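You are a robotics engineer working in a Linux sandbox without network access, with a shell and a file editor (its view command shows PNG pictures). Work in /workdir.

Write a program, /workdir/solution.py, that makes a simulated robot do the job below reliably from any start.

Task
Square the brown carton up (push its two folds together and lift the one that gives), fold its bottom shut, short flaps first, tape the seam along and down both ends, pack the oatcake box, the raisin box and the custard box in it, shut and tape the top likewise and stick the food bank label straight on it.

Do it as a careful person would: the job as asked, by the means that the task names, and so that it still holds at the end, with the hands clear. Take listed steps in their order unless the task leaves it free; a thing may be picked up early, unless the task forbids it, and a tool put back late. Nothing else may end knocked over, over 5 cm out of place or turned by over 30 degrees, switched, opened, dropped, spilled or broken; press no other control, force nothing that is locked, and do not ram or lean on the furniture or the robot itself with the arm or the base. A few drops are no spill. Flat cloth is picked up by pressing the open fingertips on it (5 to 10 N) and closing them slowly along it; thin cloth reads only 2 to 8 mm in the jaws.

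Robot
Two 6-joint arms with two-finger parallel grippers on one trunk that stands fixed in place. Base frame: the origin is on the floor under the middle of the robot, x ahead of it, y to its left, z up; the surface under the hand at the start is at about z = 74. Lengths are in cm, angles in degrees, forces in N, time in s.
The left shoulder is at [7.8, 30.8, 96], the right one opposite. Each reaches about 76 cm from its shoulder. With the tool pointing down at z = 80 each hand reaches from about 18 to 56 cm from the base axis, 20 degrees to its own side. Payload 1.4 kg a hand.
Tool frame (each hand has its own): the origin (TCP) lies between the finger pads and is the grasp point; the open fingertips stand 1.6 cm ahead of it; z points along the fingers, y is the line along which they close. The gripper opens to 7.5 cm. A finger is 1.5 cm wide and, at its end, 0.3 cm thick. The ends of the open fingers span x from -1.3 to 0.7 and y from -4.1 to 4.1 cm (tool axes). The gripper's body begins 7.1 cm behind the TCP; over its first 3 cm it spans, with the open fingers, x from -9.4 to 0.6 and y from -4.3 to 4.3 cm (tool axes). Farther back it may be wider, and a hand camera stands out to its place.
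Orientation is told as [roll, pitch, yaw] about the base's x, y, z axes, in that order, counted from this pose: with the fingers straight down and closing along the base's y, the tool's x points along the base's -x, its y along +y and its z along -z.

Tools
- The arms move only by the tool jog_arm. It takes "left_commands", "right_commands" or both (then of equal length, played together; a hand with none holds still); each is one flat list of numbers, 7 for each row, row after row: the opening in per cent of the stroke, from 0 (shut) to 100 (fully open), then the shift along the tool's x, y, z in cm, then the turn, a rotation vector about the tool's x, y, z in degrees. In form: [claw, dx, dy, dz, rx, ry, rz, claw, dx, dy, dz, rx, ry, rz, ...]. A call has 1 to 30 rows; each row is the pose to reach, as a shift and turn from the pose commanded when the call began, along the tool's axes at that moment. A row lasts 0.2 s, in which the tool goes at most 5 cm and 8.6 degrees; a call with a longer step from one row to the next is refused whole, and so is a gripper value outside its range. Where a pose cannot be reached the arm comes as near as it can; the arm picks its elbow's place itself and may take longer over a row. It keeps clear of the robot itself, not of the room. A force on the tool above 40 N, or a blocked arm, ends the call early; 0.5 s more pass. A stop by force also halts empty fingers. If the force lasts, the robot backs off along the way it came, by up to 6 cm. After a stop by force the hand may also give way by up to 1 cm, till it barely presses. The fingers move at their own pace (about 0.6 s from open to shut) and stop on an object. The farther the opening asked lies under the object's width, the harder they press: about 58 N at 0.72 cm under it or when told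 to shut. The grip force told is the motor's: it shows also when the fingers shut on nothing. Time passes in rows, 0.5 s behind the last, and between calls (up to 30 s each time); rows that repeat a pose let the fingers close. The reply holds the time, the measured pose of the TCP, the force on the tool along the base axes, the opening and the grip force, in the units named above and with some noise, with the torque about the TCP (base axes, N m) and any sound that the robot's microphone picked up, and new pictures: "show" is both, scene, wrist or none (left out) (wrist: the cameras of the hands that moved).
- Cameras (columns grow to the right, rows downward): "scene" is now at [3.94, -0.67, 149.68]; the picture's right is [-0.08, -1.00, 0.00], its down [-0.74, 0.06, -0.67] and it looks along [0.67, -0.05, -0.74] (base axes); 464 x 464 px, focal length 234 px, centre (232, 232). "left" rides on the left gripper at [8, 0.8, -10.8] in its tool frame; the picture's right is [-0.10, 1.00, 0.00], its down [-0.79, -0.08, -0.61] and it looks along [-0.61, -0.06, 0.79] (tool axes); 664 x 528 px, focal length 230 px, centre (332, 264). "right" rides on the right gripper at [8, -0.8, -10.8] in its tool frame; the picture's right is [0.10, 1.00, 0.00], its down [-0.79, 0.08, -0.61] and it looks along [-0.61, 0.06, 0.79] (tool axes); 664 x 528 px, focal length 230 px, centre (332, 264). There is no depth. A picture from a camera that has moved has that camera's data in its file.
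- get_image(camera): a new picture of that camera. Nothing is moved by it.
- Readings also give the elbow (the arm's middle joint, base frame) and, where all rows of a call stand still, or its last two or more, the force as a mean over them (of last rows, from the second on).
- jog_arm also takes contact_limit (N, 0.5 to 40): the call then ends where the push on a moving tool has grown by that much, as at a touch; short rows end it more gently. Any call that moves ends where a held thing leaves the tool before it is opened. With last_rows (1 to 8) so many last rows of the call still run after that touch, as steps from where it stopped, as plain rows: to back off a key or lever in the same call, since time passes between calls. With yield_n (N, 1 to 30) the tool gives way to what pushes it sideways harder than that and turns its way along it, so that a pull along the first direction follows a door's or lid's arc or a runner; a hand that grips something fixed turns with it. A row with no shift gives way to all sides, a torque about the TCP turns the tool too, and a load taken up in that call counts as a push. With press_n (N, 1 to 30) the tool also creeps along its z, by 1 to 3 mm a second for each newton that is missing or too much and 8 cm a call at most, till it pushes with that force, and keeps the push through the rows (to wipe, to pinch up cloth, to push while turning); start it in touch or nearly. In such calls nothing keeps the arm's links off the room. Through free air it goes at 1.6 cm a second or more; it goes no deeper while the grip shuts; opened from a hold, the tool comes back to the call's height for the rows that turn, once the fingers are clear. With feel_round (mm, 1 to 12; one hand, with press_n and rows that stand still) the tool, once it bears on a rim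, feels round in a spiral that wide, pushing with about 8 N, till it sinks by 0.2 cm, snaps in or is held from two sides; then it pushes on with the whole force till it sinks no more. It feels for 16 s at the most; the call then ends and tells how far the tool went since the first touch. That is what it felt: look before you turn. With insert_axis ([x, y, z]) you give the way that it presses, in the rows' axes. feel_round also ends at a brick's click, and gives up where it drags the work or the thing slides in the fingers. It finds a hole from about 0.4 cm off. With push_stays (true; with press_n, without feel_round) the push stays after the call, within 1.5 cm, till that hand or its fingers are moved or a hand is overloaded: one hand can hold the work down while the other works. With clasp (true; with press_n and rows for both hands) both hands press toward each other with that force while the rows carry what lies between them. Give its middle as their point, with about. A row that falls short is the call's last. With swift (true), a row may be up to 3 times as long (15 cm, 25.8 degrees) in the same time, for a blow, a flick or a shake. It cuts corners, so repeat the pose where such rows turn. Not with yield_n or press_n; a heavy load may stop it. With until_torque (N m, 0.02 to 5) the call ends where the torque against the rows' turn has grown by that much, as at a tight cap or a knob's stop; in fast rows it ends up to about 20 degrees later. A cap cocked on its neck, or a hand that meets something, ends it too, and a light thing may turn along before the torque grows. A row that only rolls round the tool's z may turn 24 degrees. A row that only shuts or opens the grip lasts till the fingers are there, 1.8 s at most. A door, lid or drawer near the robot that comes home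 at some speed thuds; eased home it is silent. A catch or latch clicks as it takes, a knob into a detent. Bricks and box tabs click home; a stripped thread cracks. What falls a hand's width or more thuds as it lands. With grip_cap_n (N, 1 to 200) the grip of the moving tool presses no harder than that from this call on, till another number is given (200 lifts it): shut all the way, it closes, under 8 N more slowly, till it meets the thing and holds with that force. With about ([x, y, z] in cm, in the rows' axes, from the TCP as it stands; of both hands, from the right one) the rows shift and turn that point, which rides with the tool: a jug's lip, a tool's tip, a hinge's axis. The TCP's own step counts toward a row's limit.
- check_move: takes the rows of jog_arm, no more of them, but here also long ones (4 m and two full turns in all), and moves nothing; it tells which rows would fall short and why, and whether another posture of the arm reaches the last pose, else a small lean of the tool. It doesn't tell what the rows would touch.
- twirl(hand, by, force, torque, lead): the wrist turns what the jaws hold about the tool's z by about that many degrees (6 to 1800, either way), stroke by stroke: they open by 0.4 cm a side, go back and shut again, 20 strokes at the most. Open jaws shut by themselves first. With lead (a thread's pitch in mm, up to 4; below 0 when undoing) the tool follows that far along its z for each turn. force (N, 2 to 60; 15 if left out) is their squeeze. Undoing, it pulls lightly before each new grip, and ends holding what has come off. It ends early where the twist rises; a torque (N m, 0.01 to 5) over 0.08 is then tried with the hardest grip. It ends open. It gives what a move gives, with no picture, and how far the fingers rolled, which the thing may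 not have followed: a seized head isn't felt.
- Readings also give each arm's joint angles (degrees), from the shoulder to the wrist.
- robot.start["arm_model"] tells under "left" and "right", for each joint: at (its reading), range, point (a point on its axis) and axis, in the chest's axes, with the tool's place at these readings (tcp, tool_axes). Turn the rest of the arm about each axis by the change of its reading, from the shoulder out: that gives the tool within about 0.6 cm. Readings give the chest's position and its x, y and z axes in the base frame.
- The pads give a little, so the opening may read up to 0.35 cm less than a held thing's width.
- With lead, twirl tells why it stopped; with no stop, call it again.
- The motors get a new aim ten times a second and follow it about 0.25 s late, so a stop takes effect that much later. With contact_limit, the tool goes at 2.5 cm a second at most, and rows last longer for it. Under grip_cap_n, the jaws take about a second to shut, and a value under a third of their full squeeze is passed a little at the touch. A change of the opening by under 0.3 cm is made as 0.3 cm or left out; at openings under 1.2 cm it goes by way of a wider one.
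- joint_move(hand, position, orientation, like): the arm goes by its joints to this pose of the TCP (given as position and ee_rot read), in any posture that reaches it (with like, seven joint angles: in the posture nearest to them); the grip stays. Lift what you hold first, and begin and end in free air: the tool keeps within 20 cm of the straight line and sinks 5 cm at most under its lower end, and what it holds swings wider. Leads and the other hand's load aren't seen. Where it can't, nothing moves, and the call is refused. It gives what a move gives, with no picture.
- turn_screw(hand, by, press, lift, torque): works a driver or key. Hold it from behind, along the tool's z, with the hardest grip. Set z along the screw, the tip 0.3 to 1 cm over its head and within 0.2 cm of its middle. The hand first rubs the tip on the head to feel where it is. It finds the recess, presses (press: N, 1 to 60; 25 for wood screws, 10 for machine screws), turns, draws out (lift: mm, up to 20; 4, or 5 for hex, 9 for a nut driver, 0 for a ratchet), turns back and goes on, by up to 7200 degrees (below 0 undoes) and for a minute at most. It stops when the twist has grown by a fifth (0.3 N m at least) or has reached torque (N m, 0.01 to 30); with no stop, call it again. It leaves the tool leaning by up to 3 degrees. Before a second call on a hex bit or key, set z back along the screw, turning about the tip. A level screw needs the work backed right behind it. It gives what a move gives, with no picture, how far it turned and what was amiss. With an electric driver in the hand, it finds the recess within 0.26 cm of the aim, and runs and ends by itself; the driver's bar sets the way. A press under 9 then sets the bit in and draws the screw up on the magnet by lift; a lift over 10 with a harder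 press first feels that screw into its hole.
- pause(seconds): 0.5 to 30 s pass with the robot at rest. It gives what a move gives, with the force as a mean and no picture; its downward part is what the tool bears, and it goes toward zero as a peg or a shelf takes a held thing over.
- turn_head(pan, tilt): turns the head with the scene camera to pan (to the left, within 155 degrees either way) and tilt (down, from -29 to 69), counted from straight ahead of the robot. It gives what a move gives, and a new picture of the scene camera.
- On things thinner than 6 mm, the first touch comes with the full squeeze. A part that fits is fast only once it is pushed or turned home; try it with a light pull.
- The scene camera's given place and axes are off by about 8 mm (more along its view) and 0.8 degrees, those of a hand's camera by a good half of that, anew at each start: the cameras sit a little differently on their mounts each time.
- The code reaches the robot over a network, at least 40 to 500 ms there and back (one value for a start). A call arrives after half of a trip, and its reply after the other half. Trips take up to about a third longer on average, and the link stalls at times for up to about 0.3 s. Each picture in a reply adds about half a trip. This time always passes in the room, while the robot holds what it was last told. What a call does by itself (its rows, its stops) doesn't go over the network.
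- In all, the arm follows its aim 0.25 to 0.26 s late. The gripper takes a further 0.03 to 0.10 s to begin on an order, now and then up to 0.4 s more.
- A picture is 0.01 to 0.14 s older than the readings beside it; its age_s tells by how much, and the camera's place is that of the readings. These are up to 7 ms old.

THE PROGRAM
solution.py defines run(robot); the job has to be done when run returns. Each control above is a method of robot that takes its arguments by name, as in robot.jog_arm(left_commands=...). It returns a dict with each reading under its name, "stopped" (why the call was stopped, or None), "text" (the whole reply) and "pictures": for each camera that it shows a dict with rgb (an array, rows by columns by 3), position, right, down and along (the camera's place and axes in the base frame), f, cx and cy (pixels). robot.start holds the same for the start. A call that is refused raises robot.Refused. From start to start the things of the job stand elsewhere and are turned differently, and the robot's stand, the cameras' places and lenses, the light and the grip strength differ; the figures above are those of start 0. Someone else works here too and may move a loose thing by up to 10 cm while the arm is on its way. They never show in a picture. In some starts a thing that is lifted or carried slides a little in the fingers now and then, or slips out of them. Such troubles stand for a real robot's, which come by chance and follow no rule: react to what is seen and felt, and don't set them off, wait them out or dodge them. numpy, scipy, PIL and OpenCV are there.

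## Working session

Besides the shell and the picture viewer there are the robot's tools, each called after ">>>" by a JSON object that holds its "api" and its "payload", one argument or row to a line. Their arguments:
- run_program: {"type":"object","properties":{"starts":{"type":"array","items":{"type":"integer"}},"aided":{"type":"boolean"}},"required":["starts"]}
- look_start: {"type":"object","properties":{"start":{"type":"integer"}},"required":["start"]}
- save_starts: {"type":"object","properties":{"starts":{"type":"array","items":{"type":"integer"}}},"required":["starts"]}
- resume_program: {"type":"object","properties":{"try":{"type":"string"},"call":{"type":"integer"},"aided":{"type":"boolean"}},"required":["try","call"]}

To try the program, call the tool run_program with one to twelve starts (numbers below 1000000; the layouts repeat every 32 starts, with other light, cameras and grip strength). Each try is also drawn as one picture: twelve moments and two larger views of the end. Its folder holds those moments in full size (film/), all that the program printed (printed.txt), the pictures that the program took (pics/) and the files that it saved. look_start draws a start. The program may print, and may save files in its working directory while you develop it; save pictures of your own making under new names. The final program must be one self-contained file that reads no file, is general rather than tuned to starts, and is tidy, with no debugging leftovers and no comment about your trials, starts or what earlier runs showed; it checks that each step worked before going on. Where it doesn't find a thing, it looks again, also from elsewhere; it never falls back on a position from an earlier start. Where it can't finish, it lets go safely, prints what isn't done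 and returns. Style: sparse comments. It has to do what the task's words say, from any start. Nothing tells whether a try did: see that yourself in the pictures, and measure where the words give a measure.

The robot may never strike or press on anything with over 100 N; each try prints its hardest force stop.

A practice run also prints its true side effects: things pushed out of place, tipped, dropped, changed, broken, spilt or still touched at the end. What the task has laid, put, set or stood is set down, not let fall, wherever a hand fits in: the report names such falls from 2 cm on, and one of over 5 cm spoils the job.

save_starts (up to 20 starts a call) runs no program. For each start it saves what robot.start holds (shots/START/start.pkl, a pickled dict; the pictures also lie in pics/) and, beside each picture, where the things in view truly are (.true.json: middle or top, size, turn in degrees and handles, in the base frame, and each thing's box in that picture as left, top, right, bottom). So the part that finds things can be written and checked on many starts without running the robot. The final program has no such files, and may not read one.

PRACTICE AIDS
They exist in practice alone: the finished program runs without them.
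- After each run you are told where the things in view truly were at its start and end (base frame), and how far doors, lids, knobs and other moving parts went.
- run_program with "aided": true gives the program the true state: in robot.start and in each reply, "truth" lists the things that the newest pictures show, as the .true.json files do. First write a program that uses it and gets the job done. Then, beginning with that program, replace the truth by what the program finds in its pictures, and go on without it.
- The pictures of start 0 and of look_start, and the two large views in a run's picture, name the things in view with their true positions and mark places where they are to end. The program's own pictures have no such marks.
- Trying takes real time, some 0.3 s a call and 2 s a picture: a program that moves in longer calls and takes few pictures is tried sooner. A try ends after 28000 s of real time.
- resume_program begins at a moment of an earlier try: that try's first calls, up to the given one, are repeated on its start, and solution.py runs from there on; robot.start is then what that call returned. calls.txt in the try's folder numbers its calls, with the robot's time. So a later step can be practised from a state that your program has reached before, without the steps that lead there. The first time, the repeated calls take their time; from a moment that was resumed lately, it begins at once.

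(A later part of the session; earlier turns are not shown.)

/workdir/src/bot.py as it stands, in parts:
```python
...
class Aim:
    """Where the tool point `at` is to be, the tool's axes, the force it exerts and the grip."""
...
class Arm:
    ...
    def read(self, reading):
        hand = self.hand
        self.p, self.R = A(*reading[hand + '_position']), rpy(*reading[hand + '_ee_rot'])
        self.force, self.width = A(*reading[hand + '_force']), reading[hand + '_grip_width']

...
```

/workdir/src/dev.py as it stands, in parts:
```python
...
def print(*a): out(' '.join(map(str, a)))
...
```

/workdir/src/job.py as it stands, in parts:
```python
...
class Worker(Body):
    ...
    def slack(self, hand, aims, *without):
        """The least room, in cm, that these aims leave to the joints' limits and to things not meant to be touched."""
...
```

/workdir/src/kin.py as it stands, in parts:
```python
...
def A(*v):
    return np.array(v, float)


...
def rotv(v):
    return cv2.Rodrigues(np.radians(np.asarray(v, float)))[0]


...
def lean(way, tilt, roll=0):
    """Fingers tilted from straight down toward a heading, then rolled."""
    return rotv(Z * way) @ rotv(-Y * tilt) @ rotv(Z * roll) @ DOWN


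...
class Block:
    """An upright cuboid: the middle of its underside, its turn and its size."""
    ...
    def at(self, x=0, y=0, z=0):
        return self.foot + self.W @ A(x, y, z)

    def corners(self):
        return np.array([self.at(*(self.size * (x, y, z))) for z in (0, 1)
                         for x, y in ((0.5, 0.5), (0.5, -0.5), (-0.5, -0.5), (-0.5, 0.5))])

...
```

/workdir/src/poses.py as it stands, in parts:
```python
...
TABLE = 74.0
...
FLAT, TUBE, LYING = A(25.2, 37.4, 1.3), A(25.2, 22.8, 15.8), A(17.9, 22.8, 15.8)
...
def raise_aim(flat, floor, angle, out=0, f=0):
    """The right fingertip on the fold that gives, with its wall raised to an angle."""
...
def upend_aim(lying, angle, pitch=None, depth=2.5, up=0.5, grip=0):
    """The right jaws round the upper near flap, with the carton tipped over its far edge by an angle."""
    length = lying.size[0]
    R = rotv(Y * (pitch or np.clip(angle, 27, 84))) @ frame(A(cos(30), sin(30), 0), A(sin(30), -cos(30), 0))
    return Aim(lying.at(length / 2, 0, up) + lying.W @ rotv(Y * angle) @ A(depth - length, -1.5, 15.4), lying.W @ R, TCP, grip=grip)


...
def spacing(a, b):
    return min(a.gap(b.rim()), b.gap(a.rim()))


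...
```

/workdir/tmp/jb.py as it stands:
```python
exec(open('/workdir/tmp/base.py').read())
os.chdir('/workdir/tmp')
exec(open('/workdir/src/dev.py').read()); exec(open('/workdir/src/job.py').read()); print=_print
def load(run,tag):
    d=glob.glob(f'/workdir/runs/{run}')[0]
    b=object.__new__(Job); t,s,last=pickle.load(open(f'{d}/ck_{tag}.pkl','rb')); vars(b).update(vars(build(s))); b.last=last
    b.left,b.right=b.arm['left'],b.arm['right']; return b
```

>>> {"api": "resume_program", "payload": {
  "try": "096_start21",
  "call": 94,
  "aided": true
}}

```text
start 21: the program ran to its end; ended at 240 s after 31 calls; force stops 0; side effects: none; picture: runs/097_start21/film.png
truly, at the start (base frame, cm): brown carton middle [45.4, -4.2, 74.2], turned -64.0 degrees; oatcake box middle [40.3, 24.4, 76.0], turned 80.0 degrees; brown carton inside top [41.4, -6.2, 81.8], turned -64.0 degrees; raisin box middle [49.9, 17.3, 75.8], turned -104.0 degrees; custard box middle [58.7, 22.5, 76.1], turned -95.0 degrees; food bank label middle [71.2, 16.1, 81.5], turned -119.0 degrees; brown carton left bottom flap middle [36.2, -4.8, 74.8], turned to 0.0 degrees (shut 90.0, open 0.0); brown carton front bottom flap middle [37.4, -8.1, 74.2], turned to 0.0 degrees (shut 90.0, open 0.0); brown carton left wall middle [43.9, -1.1, 74.8], turned to 2.0 degrees (shut 90.0, open 0.0); brown carton back bottom flap middle [43.9, -21.6, 75.1], turned to 0.0 degrees (shut 90.0, open 0.0); brown carton back wall middle [51.9, -17.8, 75.1], turned to 178.0 degrees (shut 90.0, open 0.0); brown carton left top flap middle [51.5, 2.6, 74.8], turned to 0.0 degrees (shut 90.0, open 0.0); brown carton front top flap middle [53.4, -0.4, 74.2], turned to 0.0 degrees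 (shut 90.0, open 0.0); brown carton back top flap middle [59.9, -13.9, 75.1], turned to 0.0 degrees (shut 90.0, open 0.0); red tape gun middle [52.1, -43.5, 76.9], turned 14.0 degrees
truly, at the end (base frame, cm): brown carton middle [36.3, 3.5, 86.6], turned -41.0 degrees; oatcake box middle [37.5, 51.6, 76.0], turned 93.0 degrees; raisin box middle [37.4, 36.9, 75.8], turned -87.0 degrees; custard box middle [46.1, 53.2, 76.1], turned -87.0 degrees; food bank label middle [71.2, 16.1, 81.5], turned -119.0 degrees; brown carton left bottom flap middle [35.5, 12.3, 95.1], turned to 4.9 degrees (shut 90.0, open 0.0); brown carton left wall middle [35.4, 12.6, 86.6], turned to 53.4 degrees (shut 90.0, open 0.0); red tape gun middle [52.1, -43.5, 76.9], turned 14.0 degrees; brown carton left top flap middle [35.4, 12.6, 78.2], turned to 0.0 degrees (shut 90.0, open 0.0)
truly, parts that move: brown carton left bottom flap turns from 90 (shut) to 0 (open) degrees: 0 at the start, 0 to 19.5 on the way, 4.9 at the end; brown carton front bottom flap turns from 90 (shut) to 0 (open) degrees: 0 at the start, -10.4 to 0.2 on the way, -1.4 at the end; brown carton left wall turns from 90 (shut) to 0 (open) degrees: 2 at the start, 2 to 132.6 on the way, 53.4 at the end; brown carton back bottom flap turns from 90 (shut) to 0 (open) degrees: 0 at the start, -7.6 to 1.4 on the way, -0.5 at the end; brown carton back wall turns from 90 (shut) to 0 (open) degrees: 178 at the start, 47.4 to 178 on the way, 132.2 at the end; brown carton left top flap turns from 90 (shut) to 0 (open) degrees: 0 at the start, 0 to 0 on the way, 0 at the end; brown carton front top flap turns from 90 (shut) to 0 (open) degrees: 0 at the start, -7.2 to 4.3 on the way, -0.3 at the end; brown carton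 back top flap turns from 90 (shut) to 0 (open) degrees: 0 at the start, -4.6 to 0.1 on the way, -1.3 at the end
[crs t205] 14 -0.25 4 [0. 0.] Le[0.2 -0.3 -0.1] Re[-0.1 0.1 -0.3] lbf=12 lw=84 rbf=11
[crs t206] 24 0.11 3.50 [-0.1 -0.4] Le[0.4 0.1 -0.2] Re[0.1 -0.4 -0.4] lbf=20 lw=82 rbf=15
[crs t206] 34 -0.21 3.70 [-0.4 -1.1] Le[0.2 -0.2 -0.1] Re[-0.1 0.1 -0.3] fbf=-8 lbf=16 lw=59 rbf=3
[crs t208] 46 -0.24 3.40 [-0.4 -1.3] Le[0. -0.2 -0.3] Re[-0.2 0.5 0.3] fbf=-8 lbf=13 lw=43 rbf=2
[crs t209] 60 0.22 2.90 [-0.6 -0.5] Le[0.1 0.2 -0.6] Re[0.1 0.4 1.2] fbf=-9 lbf=12 lw=35 rbf=2
[crs t210] 75 0.96 3.30 [-1.7 1. ] Le[0.5 0.6 -0.3] Re[0.6 0.5 2.3] fbf=-10 ftf=-2 lbf=11 lw=29 rbf=2
[crs t211] 75 0.50 5.00 [-2. 3.] Le[0.3 0.6 -0.9] Re[0.6 0.4 1.9] fbf=-10 ftf=-2 lbf=10 lw=28 rbf=3
[crs t212] 75 0.39 5.90 [-2. 3.] Le[0.2 0.6 -1. ] Re[0.6 0.4 1.7] bbf=-2 fbf=-10 ftf=-2 lbf=10 lw=28 rbf=3
[crs t214] 92 -1.86 6.60 [-2. 3.] Le[-0.3 1.3 -1.1] Re[-0.5 -1.8 -2.5] bbf=-2 fbf=-6 lbf=7 lw=25 rbf=4
[crs t215] 110 -0.64 4 [0. 0.] Le[-0.3 1.4 0.4] Re[0.1 -1.9 -0.6] bbf=-2 btf=-2 fbf=-6 ftf=-2 lbf=7 lw=21 rbf=3
[crs t216] 130 0.44 2.80 [1.5 0. ] Le[0.1 1. 1.7] Re[1. -1.2 1.3] bbf=-2 btf=-4 fbf=-6 ftf=-4 lbf=7 lw=16 rbf=3
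[crs t217] 148 0.85 3.60 [3. 1.5] Le[0.1 0.9 2.9] Re[1.6 -0.7 2.9] bbf=-2 btf=-5 fbf=-6 ftf=-7 lbf=7 lw=12 rbf=2
[crs t219] 148 0.77 5.20 [3. 3.] Le[0.1 1. 2.8] Re[1.5 -0.8 2.9] bbf=-2 btf=-5 fbf=-6 ftf=-7 lbf=7 lw=12 rbf=2
[crs t220] 148 0.68 6.60 [3. 3.] Le[0.1 1.1 2.8] Re[1.4 -0.9 2.8] bbf=-2 btf=-5 fbf=-6 ftf=-7 lbf=7 lw=12 rbf=2
[crs t220] 148 0.67 7.00 [3. 3.] Le[0.1 1.1 2.8] Re[1.4 -0.9 2.8] bbf=-2 btf=-5 fbf=-6 ftf=-7 lbf=7 lw=12 rbf=2
[crs t221] 148 0.67 7.00 [3. 3.] Le[0.1 1.1 2.8] Re[1.4 -0.9 2.8] bbf=-2 btf=-5 fbf=-6 ftf=-7 lbf=7 lw=12 rbf=2
fold_short: a short flap still stands
TROUBLE short1 a short flap still stands 235.4
END short1 235.4
```

```bash
cd /workdir; cat > tmp/a.py <<'E'
exec(open('/workdir/tmp/jb.py').read())
b=load('089_start17','room')
def pin(flat,pitch,side,roll,f): return Aim(flat.at(-11.8, 6,.3), flat.W @ rotv(-Y * pitch) @ rotv(-X * side) @ lean(0, 0, roll), f=flat.W @ A(*f), grip=0)
for yaw in (0,10,20,25,30,40):
  for y in (-8,-14,-20,-24,-28):
    x=max(x for x in np.arange(30,60,.25) if x==30 or min(spacing(b.things['feeder'],Block(Block((u,y,TABLE),yaw,FLAT).at(0,6),yaw,(25.2,49.4,15))) for u in (x,x-3,x-6,x-10,x-15))>.9)
    flat=Block((x,y,TABLE),yaw,FLAT); tube = Block(flat.at(0, 7.6), flat.yaw, TUBE)
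    o=[]
    for pitch,f in ((34,(3,0,-20)),(30,(3,0,-16))):
        o.append(max((round(float(b.slack('left',[pin(flat,pitch,s,r,f)],'carton')),1),s,r) for s in range(-20,41,5) for r in (90,-90)))
    print(yaw,y,x,o,[round(float(b.slack('right',[a],'carton')),1) for a in (raise_aim(flat,.2,0,2.5),raise_aim(flat,.2,140),upend_aim(tube,0,45,-2.5,grip=100))],round(flat.corners()[:,0].min(),1),round(flat.at(-12.6,30)[0]))
E
python3 tmp/a.py
```

```text
0 -8 39.0 [(-0.7, -20, -90), (0.3, -20, -90)] [3.3, 8.8, 1.5] 26.4 26
0 -14 39.0 [(-0.7, -20, -90), (0.3, -20, -90)] [-0.6, 8.9, 1.5] 26.4 26
0 -20 39.0 [(-1.0, -10, -90), (-0.3, -5, -90)] [-0.7, 10.1, 1.5] 26.4 26
0 -24 39.0 [(-1.6, 0, -90), (-0.4, 0, -90)] [-0.2, 11.2, 1.5] 26.4 26
0 -28 39.0 [(-2.0, 10, -90), (-0.7, 10, -90)] [-2.0, 13.1, 1.3] 26.4 26
10 -8 38.25 [(-1.9, -20, -90), (-0.6, -20, -90)] [1.7, 9.0, 1.1] 22.6 21
10 -14 39.25 [(-1.0, -10, -90), (0.3, -10, -90)] [-2.3, 8.9, 1.4] 23.6 22
10 -20 40.25 [(-0.8, 5, -90), (0.3, 5, -90)] [-1.7, 9.2, 1.5] 24.6 23
10 -24 41.0 [(-0.5, 10, -90), (0.4, 10, -90)] [-3.2, 10.2, 1.6] 25.3 23
10 -28 41.75 [(-1.1, 20, -90), (0.9, 20, -90)] [-13.6, 10.5, 2.6] 26.1 24
20 -8 36.25 [(-4.7, -15, -90), (-3.5, -15, -90)] [1.4, 10.0, 0.0] 18.0 14
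20 -14 38.5 [(-3.2, 0, -90), (-2.0, 0, -90)] [-2.9, 9.5, 1.3] 20.3 16
20 -20 40.75 [(-1.2, 15, -90), (-0.0, 15, -90)] [-3.3, 8.8, 2.1] 22.5 19
20 -24 42.25 [(-0.7, 20, -90), (0.4, 25, -90)] [-14.0, 9.5, -11.8] 24.0 20
20 -28 43.75 [(-1.1, 30, -90), (0.7, 30, -90)] [-30.2, 8.4, -36.1] 25.5 22
25 -8 35.25 [(-6.2, -10, -90), (-5.1, -10, -90)] [1.6, 10.6, -0.3] 15.9 11
25 -14 38.0 [(-4.4, 5, -90), (-3.2, 5, -90)] [-2.8, 9.9, 1.1] 18.7 14
25 -20 40.75 [(-1.8, 20, -90), (-0.8, 20, -90)] [-3.8, 8.8, 1.4] 21.4 17
25 -24 42.75 [(-0.9, 25, -90), (0.3, 25, -90)] [-30.0, 8.9, -32.8] 23.4 19
25 -28 44.5 [(-1.3, 35, -90), (0.5, 35, -90)] [-31.7, 7.6, -52.4] 25.2 20
30 -8 33.75 [(-8.2, -5, -90), (-7.1, -5, -90)] [2.3, 11.2, -0.9] 13.5 8
30 -14 37.25 [(-5.8, 10, -90), (-4.7, 10, -90)] [-2.5, 10.6, 0.9] 17.0 11
30 -20 40.75 [(-2.5, 25, -90), (-1.6, 25, -90)] [-25.5, 8.8, -28.7] 20.5 15
30 -24 43.0 [(-2.0, 35, -90), (0.2, 30, -90)] [-31.7, 8.6, -51.8] 22.7 17
30 -28 45.5 [(-12.4, 40, -90), (0.0, 40, -90)] [-37.0, 6.6, -64.6] 25.2 20
40 -8 30.25 [(-10.6, 10, -90), (-8.5, 5, -90)] [4.3, 9.0, -0.9] 8.6 1
40 -14 35.25 [(-8.9, 40, -90), (-7.9, 40, -90)] [-10.3, 11.9, -27.6] 13.6 6
40 -20 40.25 [(-4.1, 35, -90), (-3.2, 40, -90)] [-33.3, 9.5, -68.2] 18.6 11
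40 -24 43.75 [(-24.2, 40, -90), (-24.2, 40, -90)] [-39.5, 7.5, -66.6] 22.1 15
40 -28 47.0 [(-26.4, 40, -90), (-24.9, 40, -90)] [-54.2, 5.1, -61.3] 25.3 18
```

```bash
cd /workdir && wc -l src/*.py && cat mk.py && cat src/main.py && cat src/dev.py && cat ed.py && nproc && free -g
```

```text
  226 src/bot.py
   54 src/dev.py
  368 src/eyes.py
   67 src/fake.py
  814 src/job.py
  173 src/kin.py
   12 src/main.py
  180 src/poses.py
   20 src/x1.py
    1 src/x2.py
 1915 total
import sys,glob,os,pickle,base64,subprocess
# mk.py [RUN@tag] [until=tag] [loud=a,b] [files...]
os.chdir('/workdir'); extra="RESUME = None\n"; opt=dict(until='',loud='',tries='2'); files=[]
for a in sys.argv[1:]:
    if '@' in a:
        run,tag=a.split('@'); d=[r for r in sorted(glob.glob('runs/*')) if os.path.basename(r).startswith(run)][0]
        raw=open(f'{d}/ck_{tag}.pkl','rb').read(); t=pickle.loads(raw)[0]
        calls=[l.split() for l in open(d+'/calls.txt') if l[0].isdigit()]
        n=min(calls,key=lambda c:abs(float(c[1])-t)); print('resume',os.path.basename(d),'call',n,t)
        extra=f"RESUME = {base64.b64encode(raw).decode()!r}\nSTAGE = {tag!r}\n"
    elif '=' in a: k,v=a.split('='); opt[k]=v
    else: files.append(a)
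open('solution.py','w').write(''.join(open(f'src/{f}.py').read() for f in ['kin','bot','poses','eyes','dev','job','main']+files)+extra+f"TRIES = {opt['tries']}\nUNTIL = {opt['until']!r}\nLOUD = {tuple(opt['loud'].split(','))!r}\n")
subprocess.run(['python3','-m','py_compile','solution.py']); subprocess.run(['date'])

TAGS = 'begin clear room square upend short1 long1 tape1 tape2 topple upright pack1 pack2 pack3 short2 long2 tape3 tape4 label smooth stow'.split()
def run(robot):
    b = restore(robot) if RESUME else Job(robot); stages = list(zip(TAGS, b.plan()))
    if RESUME: stages = stages[TAGS.index(STAGE) + 1:]
    for tag, (_, f, *args) in stages:
        try: b.attempt(f, *args, tries=TRIES)
        except Trouble as e: print('TROUBLE', tag, e, b.last['t']); break
        out(f"== {tag} {b.last['t']}", False); checkpoint(b, tag)
        if tag == UNTIL: break
    print('END', tag, b.last['t'])
    if tag != 'stow': robot.get_image(camera='scene'); robot.turn_head(pan=150, tilt=-20)

import pickle, base64, sys, time
np.set_printoptions(precision=1, suppress=True, linewidth=200)
DRY = False; MOUNT27 = {'left': A(-0.16, 0.27, -0.78, 0, 0, 0), 'right': A(-0.44, -0.14, 0.09, 0, 0, 0)}; WHITE27 = {'left': A(175.4, 164.3, 152.7), 'right': A(200.3, 181.6, 166.)}
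KNOWN = ('t:', 'left_', 'right_', 'chest', 'head', 'left joints', 'right joints', 'stops so far')
PTS = {'brown carton': (0, -7.7, 0), 'brown carton left wall': (11.2, 0, 0), 'brown carton right wall': (-11.2, 0, 0), 'brown carton back wall': (0, 7.7, 0)}
def flapstr(T): return ' '.join(''.join(w[0] for w in n.split()[2:]) + f"={t['now']:.0f}" for n, t in sorted(T.items()) if 'now' in t and abs(t['now']) > 1.5 and abs(t['now'] - 90) > 0.7 and n.split()[2:] not in (['back', 'wall'], ['right', 'wall']))
FULL = open('full.txt', 'w'); _print = print
def out(s, loud=True):
    s = s.replace('  ', ' ').replace('[ ', '['); FULL.write(s + '\n'); FULL.flush()
    if loud: _print(s)
def print(*a): out(' '.join(map(str, a)))
def note(b, tag, *more):
    T = {t['name']: t for t in b.last.get('truth', [])}
    if tag == 'survey': more = [f"{k[:3]}{v.foot[:2]}{v.yaw:.0f}" for k, v in b.things.items() if k != 'carton']
    if tag == 'carton': c = b.things['carton']; more = [c.foot[:2], round(c.yaw, 1), f"h{c.size[2]:.1f} a{c.angle:.0f} fit{c.fit:.2f}"]
    s = f"[{tag} t{b.last['t']:.0f}] " + ' '.join(f"{m[:3]}{T[m]['centre']} y{T[m]['yaw']:.0f} t{T[m]['tilt']}" if isinstance(m, str) and m in T else f'{m:.2f}' if isinstance(m, float) else str(m) for m in more)
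    for h, a in b.arm.items():
        if norm(a.aim.p - REST[h].p) > 1: s += f" {h[0].upper()}e{a.point(a.aim.at) - a.aim.p}"
    out(s + ' ' + flapstr(T), tag in LOUD)
LOUD = ()
_take = Body.take
def take(s, reply):
    for l in reply['text'].split('\n'):
        if l and not l.startswith(KNOWN): out(f"   ! t{reply['t']:.0f} " + l[:200], 'heard' not in l or 'thud' in l)
    return _take(s, reply)
Body.take = take
_standing = standing
def standing(*a): f = _standing(*a); f.key = a; return f
def plain(v):
    if isinstance(v, Form): return {'__form': getattr(v, 'key', None) or next(k for k in ('FLAT_FORM', 'TUBE_FORM', 'LYING_FORM') if globals()[k] is v)}
    if isinstance(v, dict): return {k: plain(x) for k, x in v.items()}
    if isinstance(v, (list, tuple)): return type(v)(plain(x) for x in v)
    if type(v).__name__ in globals() and hasattr(v, '__dict__'): return {'__class': type(v).__name__, **plain({k: x for k, x in vars(v).items() if k not in ('sight', 'robot', 'last', 'left', 'right') and not k.startswith('_')})}
    return v
def build(v):
        if '__form' in v: k = v['__form']; return globals()[k] if isinstance(k, str) else standing(*k)
        d = {k: build(x) for k, x in v.items() if k != '__class'}
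        if '__class' in v:
            o = object.__new__(globals()[v['__class']]); o.__dict__.update(d); return o
        return d
    if isinstance(v, (list, tuple)): return type(v)(build(x) for x in v)
    return v
def checkpoint(b, tag):
    if not DRY: pickle.dump((b.last['t'], plain(b), {k: v for k, v in b.last.items() if k != 'pictures'}), open(f'ck_{tag}.pkl', 'wb'))
def restore(robot):
    b = object.__new__(Job); b.robot = robot
    vars(b).update(vars(build(pickle.loads(base64.b64decode(RESUME))[1])))
    b.left, b.right = b.arm['left'], b.arm['right']
    if not isinstance(b.mount, dict): b.mount = {'scene': b.mount, **MOUNT27}; b.white = WHITE27
    for a in b.arm.values(): vars(a).setdefault('paper', False)
    vars(b).setdefault('holder', None); vars(b).setdefault('rips', 0)
    b.take(b.robot.start); b.look(); return b
class F:
    def __init__(s,n): s.p=f'/workdir/src/{n}.py'; s.t=open(s.p).read()
    def r(s,a,b):
        assert s.t.count(a)==1,(s.t.count(a),a); s.t=s.t.replace(a,b); return s.w()
    def span(s,a,z,b):
        i=s.t.index(a); j=s.t.index(z,i+1); s.t=s.t[:i]+b+s.t[j:]; return s.w()
    def w(s): open(s.p,'w').write(s.t); return s
2
               total        used        free      shared  buff/cache   available
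Mem:               3           0           3           0           0           3
Swap:              0           0           0
```

```bash
cd /workdir && cat src/kin.py src/bot.py
```

```text
import re
from itertools import combinations, permutations, product

import cv2
import numpy as np
from scipy.optimize import least_squares
from scipy.spatial.transform import Rotation as Rot

X, Y, Z = np.eye(3)
DOWN = np.diag([-1.0, 1.0, -1.0])


def A(*v):
    return np.array(v, float)


def norm(v):
    return float(np.linalg.norm(v))


def unit(v):
    return np.asarray(v, float) / norm(v)


def sin(a):
    return np.sin(np.radians(a))


def cos(a):
    return np.cos(np.radians(a))


def wrap(a, period=360):
    return (a + period / 2) % period - period / 2


def heading(v):
    return float(np.degrees(np.arctan2(v[1], v[0])))


def rotv(v):
    return cv2.Rodrigues(np.radians(np.asarray(v, float)))[0]


def logr(R):
    return Rot.from_matrix(R).as_rotvec(degrees=True)


def rpy(r, p, y):
    return rotv(Z * y) @ rotv(Y * p) @ rotv(X * r) @ DOWN


def to_rpy(R):
    return Rot.from_matrix(R @ DOWN).as_euler('xyz', degrees=True)


def frame(z, x):
    z = unit(z)
    x = unit(x - z * np.dot(x, z))
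    return np.column_stack([x, np.cross(z, x), z])


def lean(way, tilt, roll=0):
    """Fingers tilted from straight down toward a heading, then rolled."""
    return rotv(Z * way) @ rotv(-Y * tilt) @ rotv(Z * roll) @ DOWN


# ---------------------------------------------------------------- arm model

SIDE = {'left': 1, 'right': -1}
UPPER, FORE, BEND, WRIST, HAND, CRANK = 26.4, 25.22, 13.76, 7.4, 16.55, 4.45
LIMITS = np.array([[-148, 173], [-88, 118], [28, 175], [-88, 88], [2, 178], [-118, 118]], float)
STIFFNESS = A(80, 80, 80, 10, 10, 10)
FRICTION = A(0.33, 0.52, 0.55, 0.6, 0.52, 0.35)


def ik(hand, p, R):
    """Joint angles for a TCP pose, and their least distance from a limit."""
    s, z = SIDE[hand], R[:, 2]
    w = p - CRANK * R[:, 0] - HAND * z - A(6, 30 * s, 96)
    az = np.arctan2(w[1], w[0])
    e, n = A(np.cos(az), np.sin(az), 0), A(-np.sin(az), np.cos(az), 0)
    side = np.arcsin(np.clip(z @ n, -1, 1))
    pitch = (np.arctan2(z @ e, z[2]) + 0.5) % (2 * np.pi) - 0.5
    r = np.hypot(w[0], w[1]) - 2 - WRIST * np.sin(pitch)
    v = w[2] - WRIST * np.cos(pitch)
    elbow = np.arccos(np.clip((r * r + v * v - UPPER ** 2 - FORE ** 2) / (2 * UPPER * FORE), -1, 1))
    shoulder = np.arctan2(r, v) - np.arctan2(FORE * np.sin(elbow), UPPER + FORE * np.cos(elbow))
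    x0 = np.cos(pitch) * e - np.sin(pitch) * Z
    roll = np.arctan2(R[:, 0] @ np.cross(z, x0), R[:, 0] @ x0)
    q = np.degrees([-s * az, shoulder, elbow, pitch - shoulder - elbow, s * side, -s * roll])
    q += [0, 0, BEND, -BEND, 90, 0]
    return q, min(*(q - LIMITS[:, 0]), *(LIMITS[:, 1] - q), 3 * (UPPER + FORE - 0.4 - np.hypot(r, v)))


def chain(hand, q):
    """TCP pose, and a point and the axis of each joint."""
    s = SIDE[hand]
    e, n = A(cos(q[0]), -s * sin(q[0]), 0), A(s * sin(q[0]), cos(q[0]), 0)
    pitch, side, roll = q[1] + q[2] + q[3], s * (q[4] - 90), -s * q[5]
    p0 = A(6, 30 * s, 96)
    p1 = p0 + 2 * e
    p2 = p1 + UPPER * (sin(q[1]) * e + cos(q[1]) * Z)
    p3 = p2 + FORE * (sin(q[1] + q[2] - BEND) * e + cos(q[1] + q[2] - BEND) * Z)
    d = sin(pitch) * e + cos(pitch) * Z
    p4 = p3 + WRIST * d
    z, x0 = cos(side) * d + sin(side) * n, cos(pitch) * e - sin(pitch) * Z
    x = cos(roll) * x0 + sin(roll) * np.cross(z, x0)
    R = np.column_stack([x, np.cross(z, x), z])
    return p4 + CRANK * x + HAND * z, R, np.array([p0, p1, p2, p3, p4, p4]), np.array([-s * Z, n, n, n, -s * x0, -s * z])


def fk(hand, q):
    return chain(hand, q)[:2]


def give(hand, q, point, force):
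    """Degrees by which the joints must be aimed further to exert a force at a point."""
    points, axes = chain(hand, q)[2:]
    return np.degrees(np.cross(axes, point - points) @ force / 100 / STIFFNESS)



# ---------------------------------------------------------------- arm shape

PLATE = A(16, 87)
FINGER = np.array([[-0.3, 0.1, 1.0, 0.6], [-0.6, 0.3, -0.6, 0.9], [-0.6, 0.6, -2.6, 1.2], [-2.6, 0.6, -2.6, 1.1],
                   [-1, 1, -5, 1.7], [-4.2, 1, -5, 1.7]])
PALM = np.array([[x, y, -7.4, 1.6] for x in (-0.9, -4.4, -7.9) for y in (-2.8, 0, 2.8)]
                + [[-4.4, 0, -11.5, 3], [-4.4, 0, -16.5, 3.2], [1.5, 0, -12.2, 0.9], [5, 0, -12, 0.9], [8.5, 0, -11.6, 1.9]])


def balls(hand, q, width=0):
    """The hand and forearm as spheres (x, y, z, radius); the fingers come first."""
    p, R, joints, axes = chain(hand, q)
    finger = FINGER + [0, width / 2, 0, 0]
    tool = np.vstack([finger, finger * [1, -1, 1, 1], PALM])
    arm = [[*(joints[4] + SIDE[hand] * axes[4] * 6.5), 3.8], [*joints[3], 3.8]]
    arm += [[*(joints[2] + (joints[3] - joints[2]) * t), 3.5] for t in (0, 0.3, 0.55, 0.8)]
    return np.vstack([np.column_stack([p + tool[:, :3] @ R.T, tool[:, 3]]), arm])


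def off_plate(s):
    d = s[:, [0, 2]] - PLATE
    return (np.linalg.norm(np.maximum(d, 0), axis=1) + np.minimum(d.max(1), 0) - s[:, 3]).min()


def apart(a, b):
    return (np.linalg.norm(a[:, None, :3] - b[None, :, :3], axis=2) - a[:, None, 3] - b[None, :, 3]).min()


class Block:
    """An upright cuboid: the middle of its underside, its turn and its size."""

    def __init__(self, foot, yaw, size):
        self.foot, self.yaw, self.size, self.W = A(*foot), yaw, A(*size), rotv(Z * yaw)

    def at(self, x=0, y=0, z=0):
        return self.foot + self.W @ A(x, y, z)

    def corners(self):
        return np.array([self.at(*(self.size * (x, y, z))) for z in (0, 1)
                         for x, y in ((0.5, 0.5), (0.5, -0.5), (-0.5, -0.5), (-0.5, 0.5))])

    def rim(self):
        """Points round the lower edge, as spheres of no size."""
        c = self.corners()[:4] + Z
        points = np.vstack([np.linspace(a, b, int(norm(b - a) / 2) + 2) for a, b in zip(c, np.roll(c, 1, 0))])
        return np.column_stack([points, np.zeros(len(points))])

    def gap(self, s):
        d = np.abs((s[:, :3] - self.at(z=self.size[2] / 2)) @ self.W) - self.size / 2
        return (np.linalg.norm(np.maximum(d, 0), axis=1) + np.minimum(d.max(1), 0) - s[:, 3]).min()

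# ---------------------------------------------------------------- motion

HANDS = ('left', 'right')
TCP, TIP = A(0, 0, 0), A(-0.1, 0, 1.6)
CLEAR = 3.0


class Trouble(Exception):
    pass


class Aim:
    """Where the tool point `at` is to be, the tool's axes, the force it exerts and the grip."""

    def __init__(self, p, R, at=TIP, f=(0, 0, 0), grip=None):
        self.p, self.R, self.at, self.f, self.grip = A(*p), R, A(*at), A(*f), grip

    def point(self, at):
        return self.p + self.R @ (at - self.at)

    def but(self, by=(0, 0, 0), **changes):
        aim = Aim(**{**vars(self), **changes})
        aim.p = aim.p + A(*by)
        return aim

    def joints(self, hand):
        return ik(hand, self.point(TCP), self.R)


REST = {hand: Aim((17, 47 * s, 101), lean(55 * s, 8), TCP) for hand, s in SIDE.items()}


class Arm:
    def __init__(self, hand, reading):
        self.hand, self.load, self.held, self.paper, self.way_out = hand, None, None, False, []
        self.grip = 100 if reading[hand + '_grip_width'] > 7 else 0
        self.read(reading)
        self.settle()

    def read(self, reading):
        hand = self.hand
        self.p, self.R = A(*reading[hand + '_position']), rpy(*reading[hand + '_ee_rot'])
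        self.force, self.width = A(*reading[hand + '_force']), reading[hand + '_grip_width']

    def settle(self):
        self.sent = self.p, self.R
        self.aim = Aim(self.p, self.R, TCP, grip=self.grip)
        self.q, self.play, self.trim = self.aim.joints(self.hand)[0], np.zeros(6), np.zeros(6)

    def point(self, at=TIP):
        return self.p + self.R @ at

    def command(self, aim):
        """The pose to ask for, so that the soft joints come to rest at the aim."""
        q = aim.joints(self.hand)[0]
        self.play = np.clip(self.play + (q - self.q) / 0.12, -1, 1)
        self.trim = self.trim * np.exp(-norm(q - self.q) / 40)
        self.q, self.aim, self.grip = q, aim, aim.grip
        ask = q + self.play * FRICTION + self.trim + give(self.hand, q, aim.p, aim.f)
        if self.load:
            ask += give(self.hand, q, aim.point(self.load[1]), self.load[0] * Z)
        return fk(self.hand, np.clip(ask, LIMITS[:, 0] + 0.7, LIMITS[:, 1] - 0.7))


def between(hand, a, b, t, swing):
    f = a.f + (b.f - a.f) * t
    if swing:
        qa, qb = a.joints(hand)[0], b.joints(hand)[0]
        p, R = fk(hand, qa + (qb - qa) * t)
        return Aim(p + R @ b.at, R, b.at, f, b.grip)
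    start = a.point(b.at)
    return Aim(start + (b.p - start) * t, a.R @ rotv(logr(a.R.T @ b.R) * t), b.at, f, b.grip)


def span(a, b, step, turn):
    return max(norm(b[0] - a[0]) / step, norm(logr(a[1].T @ b[1])) / turn)


class Body:
    def __init__(self, robot):
        self.robot, self.last = robot, robot.start
        self.arm = {hand: Arm(hand, robot.start) for hand in HANDS}
        self.left, self.right = self.arm['left'], self.arm['right']

    def blocks(self):
        return [Block((60, 0, 64), 0, (90, 200, 10))]

    def take(self, reply):
        self.last = reply
        for arm in self.arm.values():
            arm.read(reply)
        return reply

    def move(self, left=None, right=None, step=4.0, turn=7.5, hold=0, swing=False, **options):
        """Runs the hands through their aims together; False if the robot stopped short."""
        ways = {h: list(w) if isinstance(w, (list, tuple)) else [w]
                for h, w in zip(HANDS, (left, right)) if w is not None}
        rows = {h: [] for h in ways}
        for k in range(max(map(len, ways.values()))):
            legs, count = {}, 1
            for h, way in ways.items():
                a, b = self.arm[h].aim, way[min(k, len(way) - 1)]
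                b = b.but(grip=a.grip) if b.grip is None else b
                poses = [between(h, a, b, t, swing) for t in np.linspace(0, 1, 5 if swing else 2)]
                poses = [(m.point(TCP), m.R) for m in poses]
                length = sum(span(p, q, step, turn) for p, q in zip(poses, poses[1:]))
                legs[h], count = (a, b), max(count, int(np.ceil(max(length, norm(b.f - a.f) / 2.5))))
            for i in range(1, count + 1):
                for h, (a, b) in legs.items():
                    rows[h].append((*self.arm[h].command(between(h, a, b, i / count, swing)), b.grip))
        return self.play({h: r + r[-1:] * hold for h, r in rows.items()}, **options)

    def play(self, rows, **options):
        queue, at = [], {h: self.arm[h].sent for h in rows}
        for row in zip(*rows.values()):
            row = dict(zip(rows, row))
            count = int(max(span(at[h], row[h], 4.9, 8.4) for h in row)) + 1
            for t in np.arange(1, count + 1) / count:
                queue.append({h: (at[h][0] + (p - at[h][0]) * t, at[h][1] @ rotv(logr(at[h][1].T @ R) * t), grip)
                              for h, (p, R, grip) in row.items()})
            at = row
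        for i in range(0, len(queue), 30):
            part, commands = queue[i:i + 30], {}
            for h in rows:
                p, R = self.arm[h].sent
                commands[h + '_commands'] = [float(v) for row in part for v in
                                             (row[h][2], *(R.T @ (row[h][0] - p)), *logr(R.T @ row[h][1]))]
                self.arm[h].sent = part[-1][h][:2]
            try:
                reply = self.take(self.robot.jog_arm(**commands, **options))
            except self.robot.Refused:
                reply = {'stopped': 'refused', 'text': ''}
            lost = re.search(r'row (\d+) \((\w+) hand\): the held thing left', reply['text'])
            if lost and self.arm[lost[2]].paper:
                return self.play_on(queue[i + int(lost[1]) - 1:], **options)
            if reply['stopped'] or 'out of reach' in reply['text']:
                for h in HANDS if reply['stopped'] else rows:
                    self.arm[h].settle()
                return False
        return True

    def play_on(self, queue, **options):
        """Paper is too thin for the jaws to tell that they hold it, so such a stop means nothing."""
        rows = {h: [row.get(h, (*arm.sent, arm.grip)) for row in queue] for h, arm in self.arm.items()}
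        for arm in self.arm.values():
            arm.sent = arm.p, arm.R
        return self.play(rows, **options)

    def steady(self, *hands, within=0.15, tries=3):
        """Trims the joints of hands in free air until the readings meet the aims."""
        for _ in range(tries):
            rows = {}
            for h in hands:
                arm = self.arm[h]
                if norm(arm.point(arm.aim.at) - arm.aim.p) > within:
                    error = arm.q - ik(h, arm.p, arm.R)[0]
                    off = np.abs(error) > 0.1
                    arm.trim = arm.trim + np.where(off & (arm.play * error > 0), np.clip(error, -3, 3), 0)
                    arm.play = np.where(off, np.sign(error), arm.play)
                    rows[h] = [(*arm.command(arm.aim), arm.grip)]
            if not rows or not self.play(rows):
                break

    def shape(self, hand, q):
        arm = self.arm[hand]
        s = balls(hand, q, arm.grip * 0.075)
        if arm.held is None:
            return s
        p, R = fk(hand, q)
        return np.vstack([s, np.column_stack([p + arm.held[:, :3] @ R.T, arm.held[:, 3]])])

    def leeway(self, q, hands):
        s = {h: self.shape(h, q[h]) for h in HANDS}
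        moving = np.vstack([s[h] for h in hands])
        return min(apart(*s.values()) - 1, off_plate(moving) + 1, *(b.gap(moving) for b in self.blocks()))

    def routes(self, start, goal):
        def raised(q, by, hands):
            return {h: q[h] + A(0, -by, 0, 0, 0, 0) * (h in hands) for h in HANDS}

        both = [h for h in HANDS if goal[h] is not start[h]]
        rest = {h: REST[h].joints(h)[0] if h in both else start[h] for h in HANDS}
        stops = [[]] + [[{**start, h: goal[h]}] for h in both if len(both) == 2] + [[rest], [rest, {**goal, 'left': rest['left']}]]
        for middle in stops:
            for up, down in ((0, 0), (0, 10), (10, 0), (10, 10), (10, 22), (22, 10), (22, 22), (35, 35)):
                way = [start, *middle, goal]
                path = [start]
                for a, b in zip(way, way[1:]):
                    hands = [h for h in HANDS if a[h] is not b[h]]
                    path += [raised(a, up, hands)] * (up > 0) + [raised(b, down, hands)] * (down > 0) + [b]
                yield path

    def travel(self, left=None, right=None, **options):
        """Swings the hands to their aims on a way that keeps clear of everything known."""
        aims = {h: aim for h, aim in zip(HANDS, (left, right)) if aim is not None}
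        for h, aim in aims.items():
            self.arm[h].grip = max(self.arm[h].grip, aim.grip or 0)
        start = {h: self.arm[h].q for h in HANDS}
        goal = {**start, **{h: aim.joints(h)[0] for h, aim in aims.items()}}
        ends = [(q, min(self.leeway(q, aims), CLEAR) - 0.4) for q in (start, goal)]
        best = -np.inf, None
        for path in self.routes(start, goal):
            worst = 0
            for a, b in zip(path, path[1:]):
                count = int(max(np.abs(a[h] - b[h]).max() for h in aims) / 4) + 2
                for t in np.arange(1, count + 1) / count:
                    q = {h: a[h] + (b[h] - a[h]) * t for h in HANDS}
                    need = min(CLEAR, *(gap + 0.04 * max(norm(q[h] - end[h]) for h in aims) for end, gap in ends))
                    worst = min(worst, self.leeway(q, aims) - need)
                    if worst < best[0]:
                        break
            if worst > best[0]:
                best = worst, path
            if worst == 0:
                break
        if best[0] < -2:
            raise Trouble('no free way for the arms')
        ways = {h: [Aim(*fk(h, q[h]), TCP) for q in best[1][1:-1]] + [aim] for h, aim in aims.items()}
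        if not self.move(**ways, swing=True, **options):
            raise Trouble('an arm was stopped on its way')

    def rest(self, *hands):
        away = [h for h in hands or HANDS if norm(self.arm[h].q - REST[h].joints(h)[0]) > 1]
        if away:
            self.travel(**{h: REST[h] for h in away})
```

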